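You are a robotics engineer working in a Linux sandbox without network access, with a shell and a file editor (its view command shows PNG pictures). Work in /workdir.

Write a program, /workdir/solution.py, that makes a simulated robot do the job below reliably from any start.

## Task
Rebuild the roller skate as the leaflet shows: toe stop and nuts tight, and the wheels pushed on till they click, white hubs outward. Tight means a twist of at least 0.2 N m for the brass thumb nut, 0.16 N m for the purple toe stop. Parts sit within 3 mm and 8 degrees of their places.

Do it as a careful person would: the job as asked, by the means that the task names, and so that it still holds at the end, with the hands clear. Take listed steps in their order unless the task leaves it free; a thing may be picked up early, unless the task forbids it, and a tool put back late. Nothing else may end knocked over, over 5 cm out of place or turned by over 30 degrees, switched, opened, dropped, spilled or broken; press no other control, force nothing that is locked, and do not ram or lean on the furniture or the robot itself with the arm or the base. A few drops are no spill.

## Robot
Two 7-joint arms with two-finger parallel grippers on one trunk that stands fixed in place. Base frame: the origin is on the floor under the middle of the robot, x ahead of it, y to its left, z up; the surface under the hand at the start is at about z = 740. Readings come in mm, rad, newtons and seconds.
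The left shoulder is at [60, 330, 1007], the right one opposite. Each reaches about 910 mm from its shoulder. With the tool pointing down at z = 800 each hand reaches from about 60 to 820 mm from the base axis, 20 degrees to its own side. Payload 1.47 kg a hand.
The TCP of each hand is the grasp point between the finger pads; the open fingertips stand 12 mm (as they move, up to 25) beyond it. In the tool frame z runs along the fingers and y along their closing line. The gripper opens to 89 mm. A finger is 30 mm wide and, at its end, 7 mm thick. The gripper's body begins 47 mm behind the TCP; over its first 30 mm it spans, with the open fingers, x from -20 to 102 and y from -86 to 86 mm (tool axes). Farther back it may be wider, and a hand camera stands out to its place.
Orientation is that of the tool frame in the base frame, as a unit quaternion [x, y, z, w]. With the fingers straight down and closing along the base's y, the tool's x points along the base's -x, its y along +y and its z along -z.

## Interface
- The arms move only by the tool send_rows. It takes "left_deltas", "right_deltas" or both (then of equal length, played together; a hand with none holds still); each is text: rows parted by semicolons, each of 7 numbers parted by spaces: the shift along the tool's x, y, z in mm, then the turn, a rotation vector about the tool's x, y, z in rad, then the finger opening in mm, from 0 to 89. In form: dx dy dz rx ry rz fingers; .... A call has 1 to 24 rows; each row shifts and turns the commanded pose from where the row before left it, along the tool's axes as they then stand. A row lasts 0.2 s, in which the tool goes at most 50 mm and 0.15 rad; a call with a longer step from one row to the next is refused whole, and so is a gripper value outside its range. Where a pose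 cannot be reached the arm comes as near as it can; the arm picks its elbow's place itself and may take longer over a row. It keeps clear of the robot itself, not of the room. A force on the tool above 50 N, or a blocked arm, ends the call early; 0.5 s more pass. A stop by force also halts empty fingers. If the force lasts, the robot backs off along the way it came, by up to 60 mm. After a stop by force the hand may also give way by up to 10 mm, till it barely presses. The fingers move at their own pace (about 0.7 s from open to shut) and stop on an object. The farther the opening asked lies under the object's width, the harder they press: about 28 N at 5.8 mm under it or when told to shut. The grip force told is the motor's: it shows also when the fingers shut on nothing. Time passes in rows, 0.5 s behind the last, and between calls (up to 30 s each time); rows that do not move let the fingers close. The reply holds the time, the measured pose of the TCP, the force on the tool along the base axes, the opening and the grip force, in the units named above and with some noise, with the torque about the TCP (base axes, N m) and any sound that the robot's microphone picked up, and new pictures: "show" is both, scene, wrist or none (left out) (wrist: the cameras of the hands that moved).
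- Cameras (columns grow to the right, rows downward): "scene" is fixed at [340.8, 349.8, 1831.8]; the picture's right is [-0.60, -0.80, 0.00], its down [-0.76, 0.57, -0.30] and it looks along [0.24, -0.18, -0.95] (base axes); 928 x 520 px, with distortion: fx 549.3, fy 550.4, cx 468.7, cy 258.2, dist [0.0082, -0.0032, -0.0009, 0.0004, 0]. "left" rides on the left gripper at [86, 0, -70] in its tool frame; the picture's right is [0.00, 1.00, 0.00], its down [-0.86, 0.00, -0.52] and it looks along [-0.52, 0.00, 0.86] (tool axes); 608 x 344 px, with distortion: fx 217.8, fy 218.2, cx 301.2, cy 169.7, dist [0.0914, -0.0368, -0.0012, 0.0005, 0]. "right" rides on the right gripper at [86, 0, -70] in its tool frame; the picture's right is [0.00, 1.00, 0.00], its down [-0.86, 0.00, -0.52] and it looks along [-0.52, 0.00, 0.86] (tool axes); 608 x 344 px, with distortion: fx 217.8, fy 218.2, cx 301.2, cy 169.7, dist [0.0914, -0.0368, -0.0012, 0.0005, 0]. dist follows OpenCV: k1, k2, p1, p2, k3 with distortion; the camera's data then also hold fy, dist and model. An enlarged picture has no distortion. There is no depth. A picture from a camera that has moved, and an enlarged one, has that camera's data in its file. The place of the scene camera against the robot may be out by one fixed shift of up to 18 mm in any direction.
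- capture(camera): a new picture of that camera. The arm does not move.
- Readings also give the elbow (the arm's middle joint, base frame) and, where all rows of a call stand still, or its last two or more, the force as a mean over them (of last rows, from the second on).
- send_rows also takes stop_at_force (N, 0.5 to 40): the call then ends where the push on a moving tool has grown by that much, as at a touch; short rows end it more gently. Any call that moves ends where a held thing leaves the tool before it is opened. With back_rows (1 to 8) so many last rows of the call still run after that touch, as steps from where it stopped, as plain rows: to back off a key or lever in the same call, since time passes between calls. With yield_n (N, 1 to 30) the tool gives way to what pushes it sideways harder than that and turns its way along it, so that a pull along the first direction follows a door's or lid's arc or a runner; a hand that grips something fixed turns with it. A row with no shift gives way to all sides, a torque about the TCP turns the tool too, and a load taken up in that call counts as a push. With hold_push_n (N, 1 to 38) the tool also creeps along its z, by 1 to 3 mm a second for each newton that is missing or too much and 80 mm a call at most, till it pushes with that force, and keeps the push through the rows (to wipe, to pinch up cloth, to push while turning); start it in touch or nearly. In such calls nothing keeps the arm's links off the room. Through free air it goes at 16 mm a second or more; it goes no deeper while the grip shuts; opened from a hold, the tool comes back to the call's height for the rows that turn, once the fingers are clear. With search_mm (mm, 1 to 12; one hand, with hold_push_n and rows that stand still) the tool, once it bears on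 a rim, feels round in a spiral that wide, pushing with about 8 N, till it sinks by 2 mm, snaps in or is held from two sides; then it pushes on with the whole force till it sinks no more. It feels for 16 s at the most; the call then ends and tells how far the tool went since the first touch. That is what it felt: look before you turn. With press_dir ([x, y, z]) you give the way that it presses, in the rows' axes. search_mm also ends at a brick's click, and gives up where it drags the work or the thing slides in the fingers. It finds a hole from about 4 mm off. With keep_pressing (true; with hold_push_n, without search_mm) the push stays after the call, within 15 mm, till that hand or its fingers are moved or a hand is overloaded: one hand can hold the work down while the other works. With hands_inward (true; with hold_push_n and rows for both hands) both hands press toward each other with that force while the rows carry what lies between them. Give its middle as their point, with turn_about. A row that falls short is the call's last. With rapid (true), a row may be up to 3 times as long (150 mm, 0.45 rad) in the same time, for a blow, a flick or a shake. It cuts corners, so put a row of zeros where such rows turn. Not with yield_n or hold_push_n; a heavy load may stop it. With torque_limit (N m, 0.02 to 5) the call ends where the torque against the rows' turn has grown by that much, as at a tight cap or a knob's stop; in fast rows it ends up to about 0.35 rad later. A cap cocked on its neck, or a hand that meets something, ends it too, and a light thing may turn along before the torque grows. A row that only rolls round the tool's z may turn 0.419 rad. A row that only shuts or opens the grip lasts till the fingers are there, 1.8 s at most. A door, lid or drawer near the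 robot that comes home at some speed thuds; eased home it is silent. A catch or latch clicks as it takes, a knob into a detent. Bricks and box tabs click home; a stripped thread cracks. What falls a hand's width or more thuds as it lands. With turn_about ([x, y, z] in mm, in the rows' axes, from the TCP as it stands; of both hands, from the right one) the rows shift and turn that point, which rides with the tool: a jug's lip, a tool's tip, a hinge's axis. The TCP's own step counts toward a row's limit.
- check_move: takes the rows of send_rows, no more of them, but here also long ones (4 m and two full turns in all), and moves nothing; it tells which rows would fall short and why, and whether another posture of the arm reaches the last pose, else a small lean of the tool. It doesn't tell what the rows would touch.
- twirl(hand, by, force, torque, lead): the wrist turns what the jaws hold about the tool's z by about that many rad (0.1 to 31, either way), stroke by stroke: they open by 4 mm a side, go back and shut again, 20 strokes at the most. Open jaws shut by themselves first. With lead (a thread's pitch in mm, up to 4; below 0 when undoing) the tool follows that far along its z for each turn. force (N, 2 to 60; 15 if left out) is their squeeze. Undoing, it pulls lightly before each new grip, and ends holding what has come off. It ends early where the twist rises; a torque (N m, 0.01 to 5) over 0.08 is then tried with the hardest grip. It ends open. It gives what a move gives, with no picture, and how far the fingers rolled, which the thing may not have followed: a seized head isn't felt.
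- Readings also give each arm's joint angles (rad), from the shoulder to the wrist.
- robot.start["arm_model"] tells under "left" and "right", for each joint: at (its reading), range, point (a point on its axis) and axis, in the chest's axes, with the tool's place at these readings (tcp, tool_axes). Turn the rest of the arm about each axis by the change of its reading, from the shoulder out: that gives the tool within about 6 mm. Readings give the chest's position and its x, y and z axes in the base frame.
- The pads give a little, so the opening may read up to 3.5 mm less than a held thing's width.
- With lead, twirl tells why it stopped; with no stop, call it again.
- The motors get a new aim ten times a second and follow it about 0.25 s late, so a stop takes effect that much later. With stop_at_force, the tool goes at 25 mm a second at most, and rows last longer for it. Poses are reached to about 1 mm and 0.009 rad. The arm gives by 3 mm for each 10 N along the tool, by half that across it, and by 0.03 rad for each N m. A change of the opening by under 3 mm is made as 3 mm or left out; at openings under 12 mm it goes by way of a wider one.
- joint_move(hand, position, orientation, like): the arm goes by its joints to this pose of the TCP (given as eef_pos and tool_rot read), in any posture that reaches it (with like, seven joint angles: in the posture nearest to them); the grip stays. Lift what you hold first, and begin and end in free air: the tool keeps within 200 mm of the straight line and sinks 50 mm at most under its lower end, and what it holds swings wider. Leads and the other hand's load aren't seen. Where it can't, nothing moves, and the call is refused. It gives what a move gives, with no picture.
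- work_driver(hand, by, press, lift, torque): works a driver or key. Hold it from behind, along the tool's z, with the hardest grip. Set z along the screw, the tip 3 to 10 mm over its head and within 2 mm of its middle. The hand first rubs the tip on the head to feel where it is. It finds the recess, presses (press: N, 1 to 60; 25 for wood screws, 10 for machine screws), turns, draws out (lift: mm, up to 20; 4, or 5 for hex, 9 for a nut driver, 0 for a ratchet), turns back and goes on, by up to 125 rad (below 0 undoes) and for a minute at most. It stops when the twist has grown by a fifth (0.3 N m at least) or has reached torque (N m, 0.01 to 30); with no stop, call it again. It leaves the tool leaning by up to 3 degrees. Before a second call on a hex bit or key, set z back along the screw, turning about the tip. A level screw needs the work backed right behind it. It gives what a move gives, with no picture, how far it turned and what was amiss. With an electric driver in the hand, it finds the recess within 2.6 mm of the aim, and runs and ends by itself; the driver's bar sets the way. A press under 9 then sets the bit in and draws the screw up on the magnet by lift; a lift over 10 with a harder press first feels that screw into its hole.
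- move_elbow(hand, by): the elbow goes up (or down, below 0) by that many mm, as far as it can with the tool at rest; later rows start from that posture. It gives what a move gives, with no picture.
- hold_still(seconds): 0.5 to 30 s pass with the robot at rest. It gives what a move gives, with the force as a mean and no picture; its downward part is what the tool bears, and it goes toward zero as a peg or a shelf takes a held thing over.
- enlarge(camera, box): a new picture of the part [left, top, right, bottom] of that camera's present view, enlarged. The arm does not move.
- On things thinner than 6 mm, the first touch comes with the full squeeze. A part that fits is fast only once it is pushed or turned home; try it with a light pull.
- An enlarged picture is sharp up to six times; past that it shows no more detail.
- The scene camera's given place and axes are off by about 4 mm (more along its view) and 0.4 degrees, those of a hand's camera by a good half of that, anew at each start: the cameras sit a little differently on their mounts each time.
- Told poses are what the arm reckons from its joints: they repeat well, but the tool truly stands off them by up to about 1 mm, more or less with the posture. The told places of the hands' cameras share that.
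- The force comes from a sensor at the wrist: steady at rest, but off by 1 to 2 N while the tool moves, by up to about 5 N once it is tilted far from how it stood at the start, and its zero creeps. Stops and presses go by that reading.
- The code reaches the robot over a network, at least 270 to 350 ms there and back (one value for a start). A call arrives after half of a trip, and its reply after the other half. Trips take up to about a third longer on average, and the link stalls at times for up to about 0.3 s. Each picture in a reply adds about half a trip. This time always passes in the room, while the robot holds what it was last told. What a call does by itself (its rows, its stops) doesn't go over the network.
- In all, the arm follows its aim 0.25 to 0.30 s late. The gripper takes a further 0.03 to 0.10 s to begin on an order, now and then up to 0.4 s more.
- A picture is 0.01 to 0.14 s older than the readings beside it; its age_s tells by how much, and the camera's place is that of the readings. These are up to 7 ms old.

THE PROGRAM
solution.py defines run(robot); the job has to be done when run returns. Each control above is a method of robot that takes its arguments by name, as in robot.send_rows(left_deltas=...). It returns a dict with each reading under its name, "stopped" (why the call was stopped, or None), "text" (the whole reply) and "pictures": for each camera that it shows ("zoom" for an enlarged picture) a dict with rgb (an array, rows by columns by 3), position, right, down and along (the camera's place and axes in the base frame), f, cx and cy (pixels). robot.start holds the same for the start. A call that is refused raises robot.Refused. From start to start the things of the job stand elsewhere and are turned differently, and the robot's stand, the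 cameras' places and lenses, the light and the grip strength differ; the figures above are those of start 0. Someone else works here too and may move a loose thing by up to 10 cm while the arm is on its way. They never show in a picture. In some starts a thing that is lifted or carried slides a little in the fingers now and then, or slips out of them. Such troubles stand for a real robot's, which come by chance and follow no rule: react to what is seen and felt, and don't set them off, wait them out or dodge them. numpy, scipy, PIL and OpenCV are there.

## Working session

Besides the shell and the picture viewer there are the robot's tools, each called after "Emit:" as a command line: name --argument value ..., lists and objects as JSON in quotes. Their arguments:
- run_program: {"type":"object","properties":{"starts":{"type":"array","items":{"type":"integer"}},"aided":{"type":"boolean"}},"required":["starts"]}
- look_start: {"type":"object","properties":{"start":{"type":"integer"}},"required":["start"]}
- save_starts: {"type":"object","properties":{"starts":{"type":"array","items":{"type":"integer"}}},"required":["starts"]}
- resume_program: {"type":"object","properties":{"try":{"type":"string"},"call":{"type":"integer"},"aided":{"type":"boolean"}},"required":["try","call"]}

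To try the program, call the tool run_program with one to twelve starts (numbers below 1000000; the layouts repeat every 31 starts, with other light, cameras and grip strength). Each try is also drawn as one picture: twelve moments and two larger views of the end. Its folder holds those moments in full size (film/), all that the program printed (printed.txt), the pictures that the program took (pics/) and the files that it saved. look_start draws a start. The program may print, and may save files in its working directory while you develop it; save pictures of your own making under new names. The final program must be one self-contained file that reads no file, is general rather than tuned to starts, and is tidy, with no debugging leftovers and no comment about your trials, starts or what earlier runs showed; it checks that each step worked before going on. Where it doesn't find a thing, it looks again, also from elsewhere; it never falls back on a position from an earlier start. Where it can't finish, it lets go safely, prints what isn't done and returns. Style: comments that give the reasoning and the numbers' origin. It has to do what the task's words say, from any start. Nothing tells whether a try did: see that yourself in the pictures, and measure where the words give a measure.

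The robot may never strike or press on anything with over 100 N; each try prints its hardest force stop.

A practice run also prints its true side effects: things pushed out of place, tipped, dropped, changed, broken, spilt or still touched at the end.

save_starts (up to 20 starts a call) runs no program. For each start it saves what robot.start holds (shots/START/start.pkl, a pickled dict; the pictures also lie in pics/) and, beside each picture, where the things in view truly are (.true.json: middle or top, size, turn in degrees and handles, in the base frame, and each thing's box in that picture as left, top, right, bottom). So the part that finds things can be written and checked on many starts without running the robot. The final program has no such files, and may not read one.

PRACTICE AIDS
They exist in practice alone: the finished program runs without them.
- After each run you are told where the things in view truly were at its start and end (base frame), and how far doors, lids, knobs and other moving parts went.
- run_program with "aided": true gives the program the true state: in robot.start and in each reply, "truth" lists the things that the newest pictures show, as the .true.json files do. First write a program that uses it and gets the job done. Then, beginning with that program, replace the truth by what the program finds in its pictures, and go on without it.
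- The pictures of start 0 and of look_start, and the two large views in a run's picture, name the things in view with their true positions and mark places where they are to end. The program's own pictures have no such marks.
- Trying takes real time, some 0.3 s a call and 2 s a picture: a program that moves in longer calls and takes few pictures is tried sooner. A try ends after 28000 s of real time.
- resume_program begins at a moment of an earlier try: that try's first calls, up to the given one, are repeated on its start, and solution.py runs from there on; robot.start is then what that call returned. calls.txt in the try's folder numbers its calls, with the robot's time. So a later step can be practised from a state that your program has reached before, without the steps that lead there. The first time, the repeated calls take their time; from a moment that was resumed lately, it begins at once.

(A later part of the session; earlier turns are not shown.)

```bash
cd /workdir/dev; cat arm.py plan.py
```

```text
# ---------------------------------------------------------------- the arms

OUT_OF_REACH = 'out of reach'  # the reply's words for a row that fell short


class Trouble(Exception):
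    """A step that did not work out, but may be tried again."""


class Defeat(Exception):
    """What ends the job."""


class Chain:
    """An arm's joints as robot.start gives them. It works on whole stacks of postures at once."""

    def __init__(self, start, name):
        model = start['arm_model'][name]
        chest = pose(start['chest position'], np.transpose(start['chest axes']))
        self.rest = np.array(model['at'])
        self.low, self.high = np.transpose(model['range'])
        self.points = apply(chest, model['point'])
        self.axes = unit(np.array(model['axis']) @ chest[:3, :3].T)
        self.tool = chest @ pose(model['tcp'], spin(rotvec_of(np.transpose(model['tool_axes']))))
        self.shoulder = self.points[0]
        self.length = np.linalg.norm(self.points[[3, 4]] - self.points[[1, 3]], axis=1).sum()

    def forward(self, q):
        """The tool's poses, and each joint's point and axis."""
        T, points, axes = np.tile(np.eye(4), (len(q), 1, 1)), [], []
        for point, axis, angles in zip(self.points, self.axes, (q - self.rest).T):
            points.append(T[:, :3, :3] @ point + T[:, :3, 3])
            axes.append(T[:, :3, :3] @ axis)
            link = np.tile(np.eye(4), (len(q), 1, 1))
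            link[:, :3, :3] = Rotation.from_rotvec(angles[:, None] * axis).as_matrix()
            link[:, :3, 3] = point - link[:, :3, :3] @ point
            T = T @ link
        return T @ self.tool, np.stack(points, 1), np.stack(axes, 1)

    def solve(self, targets):
        """Elbow-up postures for these tool poses, and by how many mm each misses."""
        out = targets[:, :3, 3] - 200 * targets[:, :3, 2] - self.shoulder
        q = np.tile([0, 0.2, 0, 1.6, 0, 1.0, 0], (len(targets), 1))
        q[:, 0] = np.arctan2(out[:, 1], out[:, 0]) * np.sign(self.axes[0, 2])
        T, _, axes = self.forward(q)
        between = T[:, :3, :3].transpose(0, 2, 1) @ targets[:, :3, :3]
        roll = np.arctan2(between[:, 1, 0] - between[:, 0, 1], between[:, 0, 0] + between[:, 1, 1])
        q[:, 6] = roll * np.sign(axes[0, 6] @ T[0, :3, 2])
        for pull in np.r_[np.full(22, 0.15), np.zeros(8)]:
            T, points, axes = self.forward(q)
            error = np.c_[(targets[:, :3, 3] - T[:, :3, 3]) / 300,
                          rotvec_of(targets[:, :3, :3] @ T[:, :3, :3].transpose(0, 2, 1))]
            Jt = np.concatenate([np.cross(axes, T[:, None, :3, 3] - points) / 300, axes], 2)
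            J = Jt.transpose(0, 2, 1)
            untwist = -pull * q * (0, 0, 1, 0, 1, 0, 0)  # the spare freedom keeps upper arm and forearm untwisted
            rest = error[..., None] - J @ untwist[..., None]
            step = untwist + (Jt @ np.linalg.solve(J @ Jt + 2e-3 * np.eye(6), rest))[..., 0]
            step *= np.minimum(1, 0.4 / np.maximum(np.abs(step).max(1, keepdims=True), 1e-9))
            q = np.clip(q + step, self.low, self.high)
        return q, 300 * np.linalg.norm(error, axis=1)


class Arm:
    """One arm with its gripper and camera. T is the measured pose of the tool, `aim` the commanded one."""

    def __init__(self, robot, name):
        self.robot, self.name = robot, name
        self.chain = Chain(robot.start, name)
        self.clicks = 0
        self.read(robot.start)
        self.aim, self.opening = self.T, OPEN
        self.lens = robot.start['pictures'][name]
        self.mount = self.told_mount = inverse(self.T) @ camera_of(self.lens)

    def read(self, reply):
        own = {key[len(self.name) + 1:]: value for key, value in reply.items() if key.startswith(self.name)}
        self.T = pose(own['eef_pos'], Rotation.from_quat(own['tool_rot']).as_matrix())
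        self.joints, self.gap = np.array(own['joint angles']), own['finger_gap']
        self.force, self.torque = np.array(own['wrist_force']), np.array(own['torque'])
        self.stopped = reply['stopped'] or (OUT_OF_REACH if OUT_OF_REACH in reply['text'] else None)
        self.clicks += any(text.startswith('heard') and ('snap' in text or 'click' in text)
                           for text in reply['text'].splitlines())
        trace(self, reply)  #D

    def send(self, rows, **options):
        text = '; '.join(' '.join(f'{n:.4f}' for n in (*row, self.opening)) for row in rows)
        self.read(self.robot.send_rows(**{f'{self.name}_deltas': text}, **options))

    def move(self, *poses, step=40.0, turn=0.13, rest=True, **options):
        """Commands the tool through these poses in straight lines; returns why it stopped early, if it did."""
        rows, aim = [], self.aim
        for begin, end in zip((aim,) + poses, poses):
            shift, rotvec = end[:3, 3] - begin[:3, 3], rotvec_of(end[:3, :3] @ begin[:3, :3].T)
            n = max(1, math.ceil(max(np.linalg.norm(shift) / step, np.linalg.norm(rotvec) / turn)))
            for k in range(1, n + 1):
                row = inverse(aim) @ pose(begin[:3, 3] + shift * k / n, spin(rotvec * k / n) @ begin[:3, :3])
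                # The robot rounds rows to 0.1 mm; rounding here lets the next row make up for it.
                rows.append(np.r_[row[:3, 3].round(1), rotvec_of(row[:3, :3]).round(4)])
                aim = aim @ pose(rows[-1][:3], spin(rows[-1][3:]))
        if rest and (np.linalg.norm(rows[-1][:3]) > 12 or np.linalg.norm(rows[-1][3:]) > 0.15):
            rows += [np.zeros(6)] * 2  # after a fast row the arm needs 0.9 s to come to rest
        for k in range(0, len(rows), 24):
            self.send(rows[k:k + 24], **options)
            if self.stopped:
                break
        self.aim = self.T if self.stopped else aim
        return self.stopped

    def press(self, direction, rows, **options):
        """Goes along `direction`, at 3 mm a row, till it pushes with 6 N; eases off and returns where it got."""
        free = self.force
        self.send([np.zeros(6)] * rows, hold_push_n=6, press_dir=(direction @ self.T[:3, :3]).tolist(), **options)
        reached = self.T
        self.ease(free)
        return reached

    def ease(self, free):
        """Gives way till the force reads as it did in free air, so that the hand won't spring when it lets go."""
        for _ in range(5):
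            self.aim, load = self.T, self.force - free
            if np.linalg.norm(load) < 2.5:
                return
            self.move(shifted(self.aim, 0.4 * load), rest=False)
        self.aim = self.T

    def swing(self, T):
        """Goes by the joints, which also untwists the arm."""
        like = self.chain.solve(T[None])[0][0]
        try:
            self.read(self.robot.joint_move(hand=self.name, position=T[:3, 3].tolist(), like=like.tolist(),
                                            orientation=Rotation.from_matrix(T[:3, :3]).as_quat().tolist()))
            self.aim = self.T if self.stopped else T
        except self.robot.Refused as refusal:
            print('REFUSED', refusal)  #D
            self.move(T)  # both ends are high up, so the straight way is free too

    def fingers(self, opening):
        self.opening = opening
        self.send([np.zeros(6)])

    def view_from(self, T, picture=None):
        """The hand's camera with the tool at T; without a picture it serves to tell what would be seen."""
        return View(picture or self.lens, T @ self.mount, [s.moved(T) for s in finger_solids(self.gap, 0.8)])

    def look(self, points=None):
        """A new picture of the hand's camera, enlarged so as just to hold these points if any are given."""
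        if points is None:
            picture = self.robot.capture(camera=self.name)['pictures'][self.name]
        else:
            picture = enlarged(self.robot, self.name, self.view_from(self.T), points)
        self.T = camera_of(picture) @ inverse(self.told_mount)  # the arm creeps by up to 1 mm after a move
        return self.view_from(self.T, picture)

    def find_camera(self):
        """The camera sits a few mm off its told place; its own fingertips, which are known, show by how much."""
        self.fingers(44)
        shape, tip = pads_shape(self.gap), fingertip(self.gap)
        view = self.look(apply(self.T, [(x, y, tip + z) for x in (-19, 19) for y in (-35, 35) for z in (-20, 5)]))
        view.screens, along = [], view.axes[2]
        starts = [search(shape, shifted(self.T, depth * along), view, 7, across=along)[0][1] for depth in range(-6, 7, 3)]
        score, T = best_fit(shape, starts, [view], (3, 3, 3, FIXED, FIXED, FIXED), pull=10)
        print('calib', self.name, round(score, 2), (self.T[:3, 3] - T[:3, 3]) @ self.T[:3, :3]); save_fit('pads', view, [(shape, T)])  #D
        if score > 0.35:
            self.mount = inverse(T) @ self.T @ self.mount
        return score > 0.35


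def enlarged(robot, camera, view, points):
    uv = view.project(points)
    low, high = uv.min(0), uv.max(0)
    half = view.size / 2 * np.clip(((high - low) / view.size).max(), 1 / 6, 1)  # sharp up to six times
    middle = np.clip((low + high) / 2, half, view.size - half)
    corners = np.r_[middle - half, middle + half]
    return robot.enlarge(camera=camera, box=[int(n) for n in corners])['pictures']['zoom']


def around(point, radius):
    """The corners of an octahedron: enough to frame a ball in a picture."""
    return point + radius * np.r_[np.eye(3), -np.eye(3)]


# ---------------------------------------------------------------- grips and places

Grip = collections.namedtuple('Grip', 'cost T width')  # T is the tool's pose in the part's frame


def tilted(azimuth, tilt):
    """Fingers down, then leaning by `tilt` toward the camera's side, which lies along `azimuth`."""
    return spin(azimuth * Z) @ np.diag([1.0, -1, -1]) @ spin(tilt * Y)


def pinch(cost, R, width, at=(0, 0, 0), past=0.0):
    """A grip with the fingertips some mm `past` the point `at`."""
    return Grip(cost, pose(at + (past - fingertip(width)) * R[:, 2], R), width)


def rim_grips(kind, low):
    """Across a part that lies flat, with the fingers' lowest corner `low` mm over its underside.

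    Leaning gives the reach that the far kingpin needs; at about 40 degrees the camera looks straight down.
    """
    return [pinch(((tilt - 38) / 25) ** 2, R, kind.width, (tilt / 7.5 - 6, 0, low - kind.height / 2) + 15 * R[:, 0])
            for tilt in range(0, 51, 10) for R in [tilted(0, rad(tilt))]]


def tread_grips():
    """Across the tread from the white side, so that the push runs through the middle of the pads."""
    return [pinch(((tilt - 55) / 40) ** 2, tilted(0, -rad(tilt)), WHEEL.width, past=18) for tilt in (45, 55, 65, 77, 90)]


def axle_grips(leans, rolls, past, out=31.5, width=TRUCK.width):
    """On either end of the truck's tube, where the fingers pass its block and ring. Shallow ones cost more."""
    return [pinch(((lean - 10) / 30) ** 2 + min((roll / 35) ** 2, 2) + 12 / past - 0.75,
                  spin(rad(roll) * Y) @ tilted(-end * math.pi / 2, rad(lean)), width,
                  AXLE + end * (out + min(abs(lean), 20) * past / 72) * Y, past)
            for end, lean, roll in itertools.product((-1, 1), leans, rolls)]


def all_round_grips(width, azimuth=0.0, past=0.0):
    """Across a ring or cylinder from every side, a little past its axis."""
    return [pinch(3.0, R, width, past=max(past, 5 * abs(R[0, 2])))
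            for tilt in range(-180, 180, 10) for R in [tilted(azimuth, rad(tilt))]]


def face_grips(kind):
    """On the flat faces of a round part that lies on its side."""
    return [pinch(5.0, np.c_[side * Y, -side * Z, -X], kind.height, past=3) for side in (-1, 1)]


# A washer stands free on its peg and overhangs its seat, so the fingers may reach below it. The others
# lie on the board and come to lie on something wider. The toe stop's cone ends 11.5 mm up.
GRIPS = {WASHER: rim_grips(WASHER, -2.5), ORANGE: rim_grips(ORANGE, 2.7), BLUE: rim_grips(BLUE, 2.7),
         NUT: rim_grips(NUT, 2.7), TOE_STOP: rim_grips(TOE_STOP, 12), WHEEL: tread_grips(),
         TRUCK: axle_grips(range(-10, 31, 10), range(-40, 41, 10), 16)}
# For parts that have been moved or dropped: more grips that can fit them, and some that can only shift them.
ROLLS, LEANS = range(-180, 180, 10), range(-30, 46, 15)
MORE_GRIPS = {kind: grips + all_round_grips(kind.width) for kind, grips in GRIPS.items()}
MORE_GRIPS[WASHER] += rim_grips(WASHER, 1.2)
MORE_GRIPS[TRUCK] = axle_grips([0], ROLLS, 3) + axle_grips(LEANS, ROLLS, 8) + axle_grips(LEANS, ROLLS, 14)
ODD_GRIPS = {kind: face_grips(kind) for kind in GRIPS}
ODD_GRIPS[TRUCK] = [grip for past in (3, 8) for grip in axle_grips((0, 15), ROLLS, past, 50, 7.6)]
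ODD_GRIPS[TRUCK] += [grip for azimuth in (-20, 0, 20, 160, 180, 200) for grip in all_round_grips(29.2, rad(azimuth), 4)]
TURN_STEP = rad(10)
TURNS = [pose(R=spin(k * TURN_STEP * Z)) for k in range(36)]
OVER = pose(R=spin(math.pi * X))
# The twist (N m) is the task's; pitch and length are measured.
Thread = collections.namedtuple('Thread', 'twist pitch length')
THREADS = {NUT: Thread(0.2, 1.5, 8.7), TOE_STOP: Thread(0.16, 1.8, 7.3)}
SPREAD = 20.0   # how much wider than a part the fingers come at it
LET_GO = 11.0   # and how much wider they leave it, where there is less room


def drawn_back(kind, T):
    """The shift that frees open fingers at T, if one of them may lie under the part; else they just rise."""
    return -20 * T[:3, 2] * (kind is TRUCK or abs(T[2, 1]) > 0.3)


def turns_of(kind):
    """The turns about its own axis that leave a part as it was."""
    return TURNS[:1] if kind is TRUCK else TURNS


def ups_within_reach(grip):
    """Directions in a part's frame that can point up while this grip holds it over a top, the most upright first."""
    ups = [spin(rad(angle) * Y)[:, 2] for angle in sorted(range(-165, 181, 15), key=abs)]
    return [up for up in ups if grip.T[:3, 2] @ up < -0.6] or ups


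def awkwardness(up):
    """The cost of letting a part go with this direction up; from 30 degrees or less it still settles upright."""
    return (math.acos(min(up[2], 1)) / rad(15)) ** 2


class Part:
    """T is None while the part is in a hand or missing; it is then looked for from `near` outward."""

    def __init__(self, kind, T):
        self.kind, self.T, self.near, self.home, self.slot = kind, T, T[:3, 3], T, None

    def solids(self):
        return self.kind.shape.placed(self.T)


class Slot:
    """A part's place on its `host` (the skate, or the truck in another slot), and the pin it slides onto.

    T is the seated part's pose on the host; it comes in along its own z and meets the pin `entry` mm before.
    """

    def __init__(self, name, kind, T, entry, host=None):
        self.name, self.kind, self.T, self.entry, self.host = f'{name} {kind.name}'.strip(), kind, T, entry, host
        self.part, self.fitter, self.fast = None, None, False  # fast: felt to be tight, or heard to click
        radius, flat = {TOE_STOP: (4.0, 3.0), WHEEL: (3.8, 3.0)}.get(kind, (4.87, 4.0))
        end = entry - kind.height / 2
        self.pin = Shape([post(radius, end - 11, end - 1.3), post(flat, end - 2, end, drawn=False)], [(0, 0, end, flat)])
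        self.pin_end = np.array([0, 0, end])


def leaflet():
    """The slots in the leaflet's order. Within a step the far one comes first, while the way to it is free."""
    slots = [Slot('', TOE_STOP, pose((STUD_X, 0, BOSS_TOP + TOE_STOP.height / 2)), STUD_TOP - BOSS_TOP)]
    z = SEAT_TOP
    for layer, kind in (('lower ', WASHER), ('', ORANGE), ('', TRUCK), ('', BLUE), ('upper ', WASHER), ('', NUT)):
        for end, yaw in (('rear', 0), ('front', math.pi)):  # both pivots point away from the skate's middle
            slots.append(Slot(layer + end, kind, pose((KINGPIN_X[end], 0, z + kind.height / 2), spin(yaw * Z)),
                              KINGPIN_TOP - z))
        z += kind.height
    for truck in [s for s in slots if s.kind is TRUCK]:
        for side in (1, -1):
            T = pose((AXLE_X, side * (WHEEL_SEAT + WHEEL.height / 2), AXLE_Z), frame(side * Y))
            hand = 'left' if side * truck.T[1, 1] > 0 else 'right'
            slots.append(Slot(f'{truck.name.split()[0]} {hand}', WHEEL, T, AXLE_END - WHEEL_SEAT, truck))
    return slots


@functools.cache
def hand_points(narrow, wide):
    """Points on the hand with its fingers at two openings, and the room that each of them needs.

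    Errors are about 1 mm at the fingertips and grow toward the wrist, whose outline is known less well.
    """
    points = np.concatenate([skin(finger_solids(narrow)[::4], 7), skin(finger_solids(wide)[::4], 7),
                             skin(finger_solids(wide), 16), skin(HAND_BODY, 24)])
    return points, 1 + 0.06 * np.maximum(fingertip(wide) - 15 - points[:, 2], 0)


class Planner:
    """Rates tool poses for one arm among the given solids: the lower the better, inf if impossible."""

    def __init__(self, arm, solids, outward):
        self.arm, self.solids, self.outward = arm, solids, outward
        reach = np.array([np.abs(s.T[:3, :3]) @ s.half for s in solids])
        middles = np.array([s.T[:3, 3] for s in solids])
        self.lows, self.highs = middles - reach, middles + reach

    def strain(self, poses):
        """The cost of reaching each pose, and the elbow's and the wrist's place there."""
        chain = self.arm.chain
        q, miss = chain.solve(poses)
        joints = chain.forward(q)[1]
        spare = chain.length - np.linalg.norm(joints[:, 4] - chain.shoulder, axis=1)
        room = np.minimum(q - chain.low, chain.high - q).min(1)
        # The robot stalls when less than about 10 mm of stretch are left, and may flip a wrist that is straight.
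        cost = (30 / np.maximum(spare, 1)) ** 2 + (0.25 / np.maximum(room, 0.01)) ** 2
        cost += 0.04 / (q[:, 5] ** 2 + 0.03) + 0.2 * (q[:, [2, 4]] ** 2).sum(1)
        return np.where((miss < 1) & (spare > 15) & (room > 0.12), cost, np.inf), joints[:, 3:5]

    def crowding(self, T, limbs, hand, way):
        """The cost of how near the hand comes to things at T, and on the way there (a list of shifts)."""
        local, needs = hand
        points = apply(T, local)
        # What stands behind the kit (the leaflet, leaning back) is not measured: keep out of there if possible.
        beyond = ((points - T[:3, 3]) @ (self.outward - 0.4 * Z)).max()
        radii, needs = np.r_[np.zeros(len(local)), np.full(5, 65)], np.r_[needs, np.full(5, 12)]
        points, ample = np.r_[points, np.linspace(*limbs, 5)], (radii + 4 * needs)[:, None]
        room = 4.0  # in units of the need; more than this counts as ample
        for shift in way:
            # Only points that come near a solid's bounding box are worth measuring.
            lows, highs = points + shift - ample, points + shift + ample
            for k in np.flatnonzero(((self.lows < highs.max(0)) & (self.highs > lows.min(0))).all(1)):
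                near = np.flatnonzero(lows[:, 2] < self.highs[k, 2])
                near = near[((lows[near] < self.highs[k]) & (highs[near] > self.lows[k])).all(1)]
                if len(near):
                    room = min(room, ((self.solids[k].distance(points[near] + shift) - radii[near]) / needs[near]).min())
                if room <= 1:
                    return np.inf
        return 3 / room ** 2 + max(0, beyond - 35) / 25

    def room_for(self, points):
        """How far these points are from the nearest solid, if that is under 10 mm."""
        near = ((self.lows < points.max(0) + 10) & (self.highs > points.min(0) - 10)).all(1)
        return min((self.solids[k].distance(points).min() for k in np.flatnonzero(near)), default=10.0)

    def table(self, stands, grips):
        """The tool's poses for each grip on the part in each of its `stands`, with their strains and limbs."""
        poses = np.array(stands)[None] @ np.array([grip.T for grip in grips])[:, None]
        costs, limbs = np.full(poses.shape[:2], np.inf), np.zeros(poses.shape[:2] + (2, 3))
        down = poses[..., 2, 2] < 0.1  # no hand can come from below
        if down.any():
            costs[down], limbs[down] = self.strain(poses[down])
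        return zip(grips, poses, costs, limbs)

    def best(self, kind, stands, grips, spread, way, extra=0.0):
        """For each grip the cheapest stand, as (cost, its index). `way` must be free, and its end in reach."""
        ends, found = self.table([shifted(T, way[-1]) for T in stands], grips), []
        for (grip, poses, costs, limbs), (_, _, end_costs, _) in zip(self.table(stands, grips), ends):
            best, hand, costs = (np.inf, 0), hand_points(grip.width + 6, grip.width + spread), costs + 0.3 * end_costs + extra
            for k in costs.argsort():
                if costs[k] + 0.8 >= best[0]:  # crowding adds 0.2 at the least, and seldom under 0.8
                    break
                back = drawn_back(kind, poses[k])
                shifts = [np.zeros(3)] * bool(back.any()) + [back + shift for shift in way]
                best = min(best, (costs[k] + self.crowding(poses[k], limbs[k], hand, shifts), k))
            found.append(best)
        return found

    def widest(self, stands, grips, way):
        """For each grip the longest free arc round a thread, as (cost, its first stand's index, its angle)."""
        found = []
        for grip, poses, costs, limbs in self.table(stands, grips):
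            hand, middle, ends = hand_points(grip.width + 6, grip.width + LET_GO), costs.argmin(), []
            for direction in (1, -1):
                n = -1
                while n < 10:  # 100 degrees either way: the last joint then stays well inside its range
                    k = (middle + direction * (n + 1)) % len(poses)
                    if costs[k] > 1.2 or self.crowding(poses[k], limbs[k], hand, way) > 3:
                        break
                    n += 1
                ends.append(n)
            arc, within = sum(ends) * TURN_STEP, (middle + np.arange(-ends[1], ends[0] + 1)) % len(poses)
            found.append((6 / arc + 4 * costs[within].mean(), within[-1], arc) if arc > 0.8 else (np.inf, 0, 0.0))
        return found
```

```bash
cd /workdir/dev; cat models.py; cat dbg.py quiet.py stub.py harness.py
```

```text
# ---------------------------------------------------------------- the kit
# Sizes are those of the kit's parts, measured with the hand cameras.

TABLE_Z = 740.0     # the task's height of the top; every grip and fit measures its own heights
PLATE_HEIGHT = 160.0
BOARD_THICKNESS = 10.0

# Skate frame: the middle of the plate's top between the kingpins, x toward the heel, z up.
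KINGPIN_X = {'front': -42.0, 'rear': 42.0}
SEAT_TOP, KINGPIN_TOP = 8.0, 58.0
STUD_X, BOSS_TOP, STUD_TOP = -111.0, 14.0, 26.0


def skate_shape():
    solids = [box((-121, 103), (-19.6, 19.6), (-3, 0)),
              post(10.7, 0, BOSS_TOP - 0.4, STUD_X), post(4, BOSS_TOP, STUD_TOP - 1.3, STUD_X),
              post(3, BOSS_TOP, STUD_TOP, STUD_X, drawn=False),
              # sole, boot and stand matter only as things to keep clear of
              post(44, -45, -4, -88, drawn=False), box((-88, 122), (-46, 46), (-45, -4), False),
              box((-108, 0), (-34, 34), (-62, -45), False), box((-50, 0), (-38, 38), (-95, -45), False),
              box((0, 122), (-47, 47), (-PLATE_HEIGHT, -45), False)]
    circles = [(STUD_X, 0, STUD_TOP, 3.0)]
    for x in KINGPIN_X.values():
        cup = x + math.copysign(36, x)
        solids += [post(12.2, 0, SEAT_TOP - 0.5, x), post(4.55, SEAT_TOP, 46, x),
                   post(4.87, 46, KINGPIN_TOP - 1.3, x), post(4, 46, KINGPIN_TOP, x, drawn=False),
                   post(8, 0, 13.8, cup)]
        circles += [(x, 0, KINGPIN_TOP, 4.0), (cup, 0, 13.8, 5.7)]
    return Shape(solids, circles)


SKATE = skate_shape()


class Kind:
    """One sort of part. `width` is what the fingers span.

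    `ups` are the directions in its own frame that can point up as it lies on a level top.
    """

    def __init__(self, name, shape, width, height, colour, ups=(Z, X)):
        self.name, self.shape, self.width, self.height = name, shape, width, height
        self.colour, self.ups, self.two_sided = colour, unit(ups), len(ups) > 2
        self.skin = skin(shape.solids, 6)
        self.middle = self.skin.mean(0)
        self.radius = np.linalg.norm(self.skin - self.middle, axis=1).max()

    def lying(self, up, at, yaw=0.0):
        """Its pose with its middle over the point `at` and its lowest point as high as that."""
        R = spin(yaw * Z) @ frame(up).T
        return pose(at - R @ self.middle * (1, 1, 0) - (self.skin @ up).min() * Z, R)

    def lies(self, at):
        """All its poses at rest there, close enough together that one of them fits."""
        yaws = np.radians(np.arange(0, 360, 6))
        return [self.lying(up, at, yaw) for up in self.ups for yaw in (yaws if self is TRUCK or abs(up[2]) < 1 else [0])]

    def tumbles(self, T):
        """Poses in the place of T that it can take when it leans on something; a truck keeps its axle's bearing."""
        rolls = np.radians(np.arange(0, 360, 30))
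        if self is not TRUCK:
            return [pose(T[:3, 3], spin(yaw * Z) @ spin(rad(tilt) * Y))
                    for yaw in rolls for tilt in range(15, 180 if self is TOE_STOP else 90, 20)]
        return [pose(apply(T, AXLE) - R @ AXLE, R) for end in (-1, 1) for pitch in (-0.4, 0, 0.4) for roll in rolls
                for R in [spin((bearing(T[:3, 1]) + end * math.pi / 2) * Z) @ spin(pitch * X) @ spin(roll * Y)]]


def ring(name, height, radius, flat, chamfer, colour, drawn=True):
    """`flat` is the radius of its faces; over the height `chamfer` it widens from there to the full radius."""
    end, bore = height / 2, 5.33
    shape = Shape([post(radius, chamfer - end, end - chamfer, drawn=drawn, bore=bore),
                   post(flat, -end, end, drawn=False, bore=bore)], [(0, 0, z, r) for z in (-end, end) for r in (bore, flat)])
    return Kind(name, shape, 2 * radius, height, colour)


# Round parts have their origin in the middle and z along the hole: up on the skate, or outward for a wheel.
WASHER = ring('steel washer', 5.0, 13.4, 12.7, 0.75, 'steel')
ORANGE = ring('orange cushion', 12.0, 12.4, 11.95, 0.8, 'warm', 'outline')
BLUE = ring('blue cushion', 11.0, 12.35, 11.95, 0.9, 'blue', 'outline')
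NUT = ring('brass thumb nut', 11.0, 13.2, 12.4, 1.2, 'warm')
TOE_STOP = Kind('toe stop', Shape([post(19, -4, 12.6), post(15.8, 0, 15.5, drawn=False),  # rubber, chamfer, cone
                                   post(19, -15.5, -4, taper=0.7)],
                                  [(0, 0, 15.5, 15.8), (0, 0, -15.5, 5.0)]),
                38.0, 31.0, 'purple', (Z, X, -Z))
WHEEL = Kind('wheel', Shape([post(26.85, -11.8, 11.8, drawn='outline'), post(25.1, -15, 15, drawn=False)],  # tread, sides
                            [(0, 0, z, r) for z in (-15, 15) for r in (25.1, 17)] + [(0, 0, -15, 5.4), (0, 0, 15, 4.1)]),
             54.0, 30.0, 'pink', (Z, X, -Z))

# Truck frame: the middle of its ring, x toward the pivot, y along the axle.
AXLE_X, AXLE_Z, TUBE_END, AXLE_END = 24.0, 12.0, 35.5, 63.3
AXLE, WHEEL_SEAT = np.array([AXLE_X, 0, AXLE_Z]), 36.0
TRUCK = Kind('truck', Shape([post(14.58, -3, 3, bore=5.45),
                             rod(6.9, (AXLE_X, -TUBE_END, AXLE_Z), (AXLE_X, TUBE_END, AXLE_Z)),
                             rod(3.8, (AXLE_X, -AXLE_END, AXLE_Z), (AXLE_X, AXLE_END, AXLE_Z)),
                             box((28, 41), (-11.2, 11.2), (-2, 14)), box((12, 30), (-8, 8), (-3, 3), False),  # block, link
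                             post(3.6, -22, 0, 36, drawn='outline')], [(0, 0, s, 5.45) for s in (-3, 3)]),
             14.0, 6.0, 'steel',
             # upright on its stand; off that it rests on pivot, ring and one axle end, on its block, or upside down
             (Z, (0.39, 0.43, 0.81), (0.39, -0.43, 0.81), -X, (0.38, 0, -0.92)))


def board_layout(side):
    """The parts on a board and the board itself, from its top under the blue cushion, x away from the wheels.

    side: +1 where the nut lies toward +y, -1 for the mirror image. Washers and the truck stand on raised pegs.
    """
    parts = [(kind, pose((0, side * y, z))) for kind, y, z in
             ((WASHER, -110, 10.5), (ORANGE, -55, 6), (BLUE, 0, 5.5), (WASHER, 55, 10.5), (NUT, 113, 5.5))]
    parts.append((TRUCK, pose((-117, side * 68, 27.2))))
    parts += [(WHEEL, pose((-105, side * y, 30), frame(side * Y))) for y in (-113, -45)]
    solids = [box((-148, 38.5), (side * -143, side * 153), (-BOARD_THICKNESS, 0))]
    pegs = ((7, 8, 0, -110), (4, 17, 0, -110), (4, 12, 0, -55), (4, 12, 0, 0), (7, 8, 0, 55), (4, 17, 0, 55),
            (11, 24, -117, 68), (4, 35, -117, 68))
    solids += [post(radius, 0, top, x, side * y, drawn=False) for radius, top, x, y in pegs]
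    solids += [box((x - 2.5, x + 2.5), (side * y - 21, side * y + 21), (0, 6), False)  # the wheels' rails
               for x in (-120, -90) for y in (-113, -45)]
    return parts, Shape(solids)


# ---------------------------------------------------------------- the hand
# Tool frame. The figures are the task's, with the outline filled in from pictures of the hand.

OPEN = 89.0


def fingertip(gap):
    """How far the fingertips stand beyond the TCP: they swing on 55 mm links, from 12 mm (open) to 25."""
    return math.sqrt(55 ** 2 - (gap / 2 - 9) ** 2) - 30


def finger_solids(gap, pad=0.0):
    g, tip = gap / 2, fingertip(gap)
    return [box((-half - pad, half + pad), (s * (g + y0 - pad), s * (g + y1 + pad)), (tip + z0, tip + z1 + pad))
            for s in (-1, 1) for half, y0, y1, z0, z1 in
            ((15, 0, 7.5, -38, 0), (15, 5, 14, -42, -12), (12, 2, 25, -57, -36), (10, 10, 52, -100, -52))]


HAND_BODY = [box((-20, 20), (-45, 45), (-77, -47)), box((-32, 32), (-50, 50), (-135, -77)),
             post(44, -290, -135), box((-62, -30), (-18, 18), (-118, -72)),
             box((72, 103), (-15, 15), (-98, -64)), rod(7, (30, 0, -120), (86, 0, -80))]


def pads_shape(gap):
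    """The fingertips as the hand's own camera sees them: a rubber pad on a plate."""
    g, tip = gap / 2, fingertip(gap)
    return Shape([box((-15, 15), (s * (g + y0), s * (g + y1)), (tip - 70, tip + z1))
                  for s in (-1, 1) for y0, y1, z1 in ((0, 2, -1.0), (2.2, 7.6, -0.15))])


# ---------------------------------------------------------------- finding things

# Hue from and to (degrees), saturation from and to, brightness from and to.
COLOURS = {'pink': (325, 363, 0.45, 1, 0.15, 1), 'purple': (268, 322, 0.3, 1, 0.1, 1),
           'blue': (195, 250, 0.3, 1, 0.1, 1), 'orange': (12, 30, 0.7, 1, 0.25, 1),
           'wood': (26, 46, 0.4, 0.85, 0.2, 1), 'steel': (0, 360, 0, 0.55, 0.1, 1),
           'warm': (5, 70, 0.25, 1, 0.1, 1)}  # orange and brass as they look in any light; their sizes differ


def has_colour(rgb, name):
    hsv = cv2.cvtColor(np.atleast_2d(rgb).reshape(1, -1, 3).astype(np.float32) / 255, cv2.COLOR_RGB2HSV)
    h, s, v = hsv[0].T
    h0, h1, s0, s1, v0, v1 = COLOURS[name]
    return (((h - h0) % 360 <= h1 - h0) & (s >= s0) & (s <= s1) & (v >= v0) & (v <= v1)).reshape(np.shape(rgb)[:-1])


def colours_at(view, points):
    """The picture's colours where these points are; black outside it."""
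    uv = view.project(points).astype(np.float32)
    flat = uv.reshape(-1, uv.shape[-2], 2) if uv.ndim > 2 else uv[None]
    return cv2.remap(view.rgb, flat[..., 0], flat[..., 1], cv2.INTER_LINEAR).reshape(uv.shape[:-1] + (3,))


def blobs(view, colour, z, least, most):
    """Patches of a colour whose area at the height z lies between the two (mm²): their middles at that height."""
    mask = cv2.morphologyEx(has_colour(view.rgb, colour).astype(np.uint8), cv2.MORPH_CLOSE, np.ones((3, 3)))
    _, _, stats, middles = cv2.connectedComponentsWithStats(mask)
    found = [(stat[cv2.CC_STAT_AREA], view.on_level(uv, z)) for stat, uv in zip(stats[1:], middles[1:]) if stat[4] > 4]
    found = [(area * view.pixel_size(p) ** 2, p) for area, p in found if np.hypot(*p[:2]) < 1150]
    return [p for area, p in sorted(found, key=lambda f: -f[0]) if least < area < most]


def spot_boards(view):
    """Boards in a picture as (score, pose, side): from each blue patch, the turn that puts the rest in place."""
    z = TABLE_Z + BOARD_THICKNESS
    yaws = np.radians(np.arange(0, 360, 2))
    turns = Rotation.from_rotvec(yaws[:, None] * Z).as_matrix()
    patch = np.array([(x, y, 0) for x in (-8, 0, 8) for y in (-8, 0, 8)])
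    signs = [('pink', 0.25, patch + (-105, -113, 35)), ('pink', 0.25, patch + (-105, -45, 35)),
             ('orange', 0.25, patch + (0, -55, 12)),
             ('wood', 0.25, np.array([(x, y, 0) for x in (-45, 28) for y in (-125, -60, 20, 85, 140)]))]
    found = []
    for blue in blobs(view, 'blue', z + BLUE.height, 150, 900)[:8]:
        origin = np.r_[blue[:2], z]
        for side in (-1, 1):
            score = sum(weight * has_colour(colours_at(view, origin + (points * (1, side, 1)) @ turns.transpose(0, 2, 1)),
                                            colour).mean(1) for colour, weight, points in signs)
            score = sum(np.roll(score, k) for k in range(-2, 3)) / 5
            found.append((float(score.max()), pose(origin, turns[score.argmax()]), side))
    return sorted((f for f in found if f[0] > 0.55), key=lambda f: -f[0])


def strangeness(view, kind, point, boards, known):
    """How much each pixel round the point looks like a stray part, from 0 to 1.

    It must have the part's colour, lie on no `known` solid, and differ in tint from the boards, from the table
    and from what is usual round it. Tints are ratios of red, green and blue, which shadows hardly change.
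    """
    size = view.pixel_size(point)
    light = np.log(cv2.GaussianBlur(view.rgb, (0, 0), 1).astype(np.float32) + 12)
    tint = np.clip(128 + 100 * (light - light.mean(2, keepdims=True)), 0, 255).astype(np.uint8)
    usual = [cv2.medianBlur(tint, 2 * min(int(55 / size), 100) + 1)]  # over twice a wheel's width
    for margin in (-20, 20):  # along the boards' edges: on the wood, and on the table
        rim = skin([box((-148 - margin, 38 + margin), (-148 - margin, 148 + margin), (-1, 0))], 12)
        rim = rim[(np.abs(rim[:, 0] + 55) > 92 + margin) | (np.abs(rim[:, 1]) > 147 + margin)]
        uv = view.project(np.concatenate([apply(board, rim) for board in boards]))
        uv = uv[view.inside(uv)].astype(int)
        usual += [np.median(tint[uv[:, 1], uv[:, 0]], 0)] if len(uv) > 10 else []
    unlike = np.min([np.linalg.norm(np.float32(tint) - other, axis=2) for other in usual], 0)
    strange = np.float32(np.clip(unlike / 12 - 0.5, 0, 1) * has_colour(view.rgb, kind.colour))  # steel differs by 12 to 30
    for solid in known + view.screens:
        hull = cv2.convexHull(np.clip(view.project(skin([solid], 10)), -3000, 3000).astype(np.int32))
        cv2.fillConvexPoly(strange, hull, 0)
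    return cv2.morphologyEx(strange, cv2.MORPH_OPEN, np.ones((math.ceil(3.5 / size),) * 2))  # edges mix two tints


def suspects(view, strange, kind, point):
    """Up to six strange lumps within 170 mm of the point, at its height; the near ones count for more."""
    size, lumps = view.pixel_size(point), []
    blurred = cv2.GaussianBlur(strange, (0, 0), 7 / size)
    while blurred.max() > 0.12:
        _, most, _, at = cv2.minMaxLoc(blurred)
        spot = view.on_level(at, point[2])
        lumps.append((np.linalg.norm(spot - point), most, spot))
        cv2.circle(blurred, at, int((kind.radius + 10) / size), 0.0, -1)
    return [spot for away, _, spot in sorted(lumps, key=lambda lump: lump[0] / 300 - lump[1]) if away < 170][:6]


def white_side_out(view, T):
    """A wheel's pose with z toward its white hub, if the camera sees enough of one side to tell."""
    side = math.copysign(1, (view.eye - T[:3, 3]) @ T[:3, 2])
    face = T[:3, 3] + side * WHEEL.height / 2 * T[:3, 2]
    if side * unit(view.eye - face) @ T[:3, 2] < 0.2:
        return T
    hub, tyre = (np.median(colours_at(view, circle(face, T[:3, :3], r, 1)[0]), 0) for r in (12, 21))
    print('  hub', side, round(side * unit(view.eye - face) @ T[:3, 2], 2), hub, tyre)  #D
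    is_white = hub[1] > 0.5 * tyre[0]  # a white hub is about as green as the pink beside it is red, a black one a fifth
    return T if is_white == (side > 0) else T @ pose(R=spin(math.pi * X))


import pickle, os, time as _time
np.set_printoptions(precision=2, suppress=True, linewidth=200)
TRACE = [True]
_n = [0]
_seen = set()
def trace(arm, reply):
    if not TRACE[0] or not hasattr(arm, 'aim'): return
    import inspect
    names = [f.function for f in inspect.stack(0)[2:6]]
    names = [n for n in names if n not in ('send', 'run', '<module>')][:3]
    extra = [l for l in reply['text'].split('\n') if not l.startswith(('left_', 'right_', 'time', 'chest', 'left joints allow', 'right joints allow'))]
    print(f"{reply['time']:.1f} {arm.name[0]} {'<'.join(names)} p{arm.T[:3,3].round(1)} F{arm.force} M{arm.torque} g{arm.gap} q{' '.join('%.1f' % v for v in arm.joints)}", *extra)
def save_fit(name, view, items, note=''):
    im = view.rgb.copy()
    for it in items:
        _, uv, n = view.outline(it[0], it[1], it[2] if len(it) > 2 else (), spacing=6)
        for u in uv[view.inside(uv)]:
            cv2.circle(im, tuple(int(round(a * 16)) for a in u), 14, (0, 255, 0), -1, cv2.LINE_AA, 4)
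    cv2.putText(im, note, (4, im.shape[0] - 6), 0, 0.45, (255, 255, 0), 1, cv2.LINE_AA)
    _n[0] += 1
    pickle.dump((view.rgb, view.eye, view.axes, view.f, view.centre, view.dist, [(s.T, s.half, s.is_round) for s in view.screens], [it[1] for it in items]), open(f'v{_n[0]:03d}_{name}.pkl'.replace(' ', '_'), 'wb'))
    cv2.imwrite(f'f{_n[0]:03d}_{name}.jpg'.replace(' ', '_'), im[..., ::-1], [cv2.IMWRITE_JPEG_QUALITY, 88])
def deg(R): return np.degrees(rotvec_of(R[:3, :3]))

import builtins as _b
_log = [None]
def print(*a, **k):
    if _log[0] is None: _log[0] = open('log.txt', 'w', buffering=1)
    _b.print(*a, file=_log[0])
    s = str(a[0]) if a else ''
    if 'trying again' in s or s.startswith(('DEFEAT', 'ALL DONE', 'Not done', 'Done', '== turn', '== hand', 'NOTE')): _b.print(*a)

def stub_survey(job, start):
    import json, glob
    L = {}
    for f in glob.glob(f'/workdir/shots/{start}/pics/*.true.json'):
        for t in json.load(open(f))['things']: L[(t['name'], tuple(t['centre']))] = t
    job.skate = pose((718.8, 109.7, 902)) if start != 19 else pose((580, -425, 900.3), spin(rad(-43) * Z))
    nuts = [np.array(k[1]) for k in L if k[0] == 'brass thumb nut']; blues = [np.array(k[1]) for k in L if k[0] == 'blue cushion']
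    for b in blues:
        n = min(nuts, key=lambda n: np.linalg.norm(n - b)); side = 1 if (inverse(job.skate) @ np.r_[b, 1])[1] > 0 else -1
        T = pose((b[0], b[1], 750), spin((bearing(n - b) - side * math.pi / 2) * Z))
        parts, shape = board_layout(side)
        job.boards.append(T); job.fixtures += shape.placed(T); job.parts += [Part(k, T @ P) for k, P in parts]
    job.parts.append(Part(TOE_STOP, pose((528, -20, 755)) if start != 19 else pose((380, -400, 755))))

HOLD = False
PROBE = False
STEPS, MORE = 8, 0.15
class Counting:
    def __init__(self, robot, start, n): self._r, self.start, self.n = robot, start, n
    def __getattr__(self, name):
        f = getattr(self._r, name)
        if name == 'Refused': return f
        def call(**kw):
            self.n += 1
            return f(**kw)
        return call
KINDS = {k.name: k for k in (WASHER, ORANGE, BLUE, NUT, TOE_STOP, WHEEL, TRUCK)}
def checkpoint(job):
    st = dict(n=job.robot.n, start=job.robot.start, skate=job.skate, fixtures=[(s.T, s.half, s.is_round) for s in job.fixtures], boards=job.boards,
              parts=[(p.kind.name, p.T, job.slots.index(p.slot) if p.slot else None, p.home, p.near) for p in job.parts],
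              arms=[(a.aim, a.mount, a.opening) for a in job.arms], busy=job.arms.index(job.busy) if job.busy else None)
    pickle.dump(st, open(f'ck{job.robot.n}.pkl', 'wb')); print('CHECKPOINT', job.robot.n)
def restore(robot, file, live=True):
    st = pickle.load(open(file, 'rb'))
    job = Job(Counting(robot, st['start'], st['n']))
    job.skate = st['skate']
    if 'boards' not in st:
        stub_survey(job, 0); job.skate = st['skate']
        st['parts'] = [p + (q.home, q.near) for p, q in zip(st['parts'], job.parts)]; job.parts = []
    else:
        job.boards = st['boards']
        for T, side in zip(job.boards, (1, -1)): job.fixtures += board_layout(side)[1].placed(T)
    for name, T, k, home, near in st['parts']:
        p = Part(KINDS[name], home); job.parts.append(p); p.T, p.near = T, near
        if k is not None: p.slot = job.slots[k]; p.slot.part = p
    for a, s in zip(job.arms, st['arms']):
        a.aim, a.mount, a.opening = s
        if live: a.send([np.zeros(6)])
    job.busy = None if st['busy'] is None else job.arms[st['busy']]
    return job
def find_checkpoint(robot):
    import glob
    if robot.start['time'] < 1: return ''
    best = []
    for f in glob.glob('/workdir/runs/*/ck*.pkl'):
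        n = int(f.split('ck')[-1][:-4])
        try: lines = open(os.path.dirname(f) + '/calls.txt').read().splitlines()
        except OSError: continue
        t = [float(l.split()[1]) for l in lines if l.split()[0] == str(n)]
        if t and abs(t[0] - robot.start['time']) < 1:
            st = pickle.load(open(f, 'rb'))
            best.append((sum(np.linalg.norm(a[0][:3, 3] - robot.start[s + '_eef_pos']) for a, s in zip(st['arms'], ('left', 'right'))) + abs(t[0] - robot.start['time']), f))
    print('resuming', min(best))
    return min(best)[1]
```

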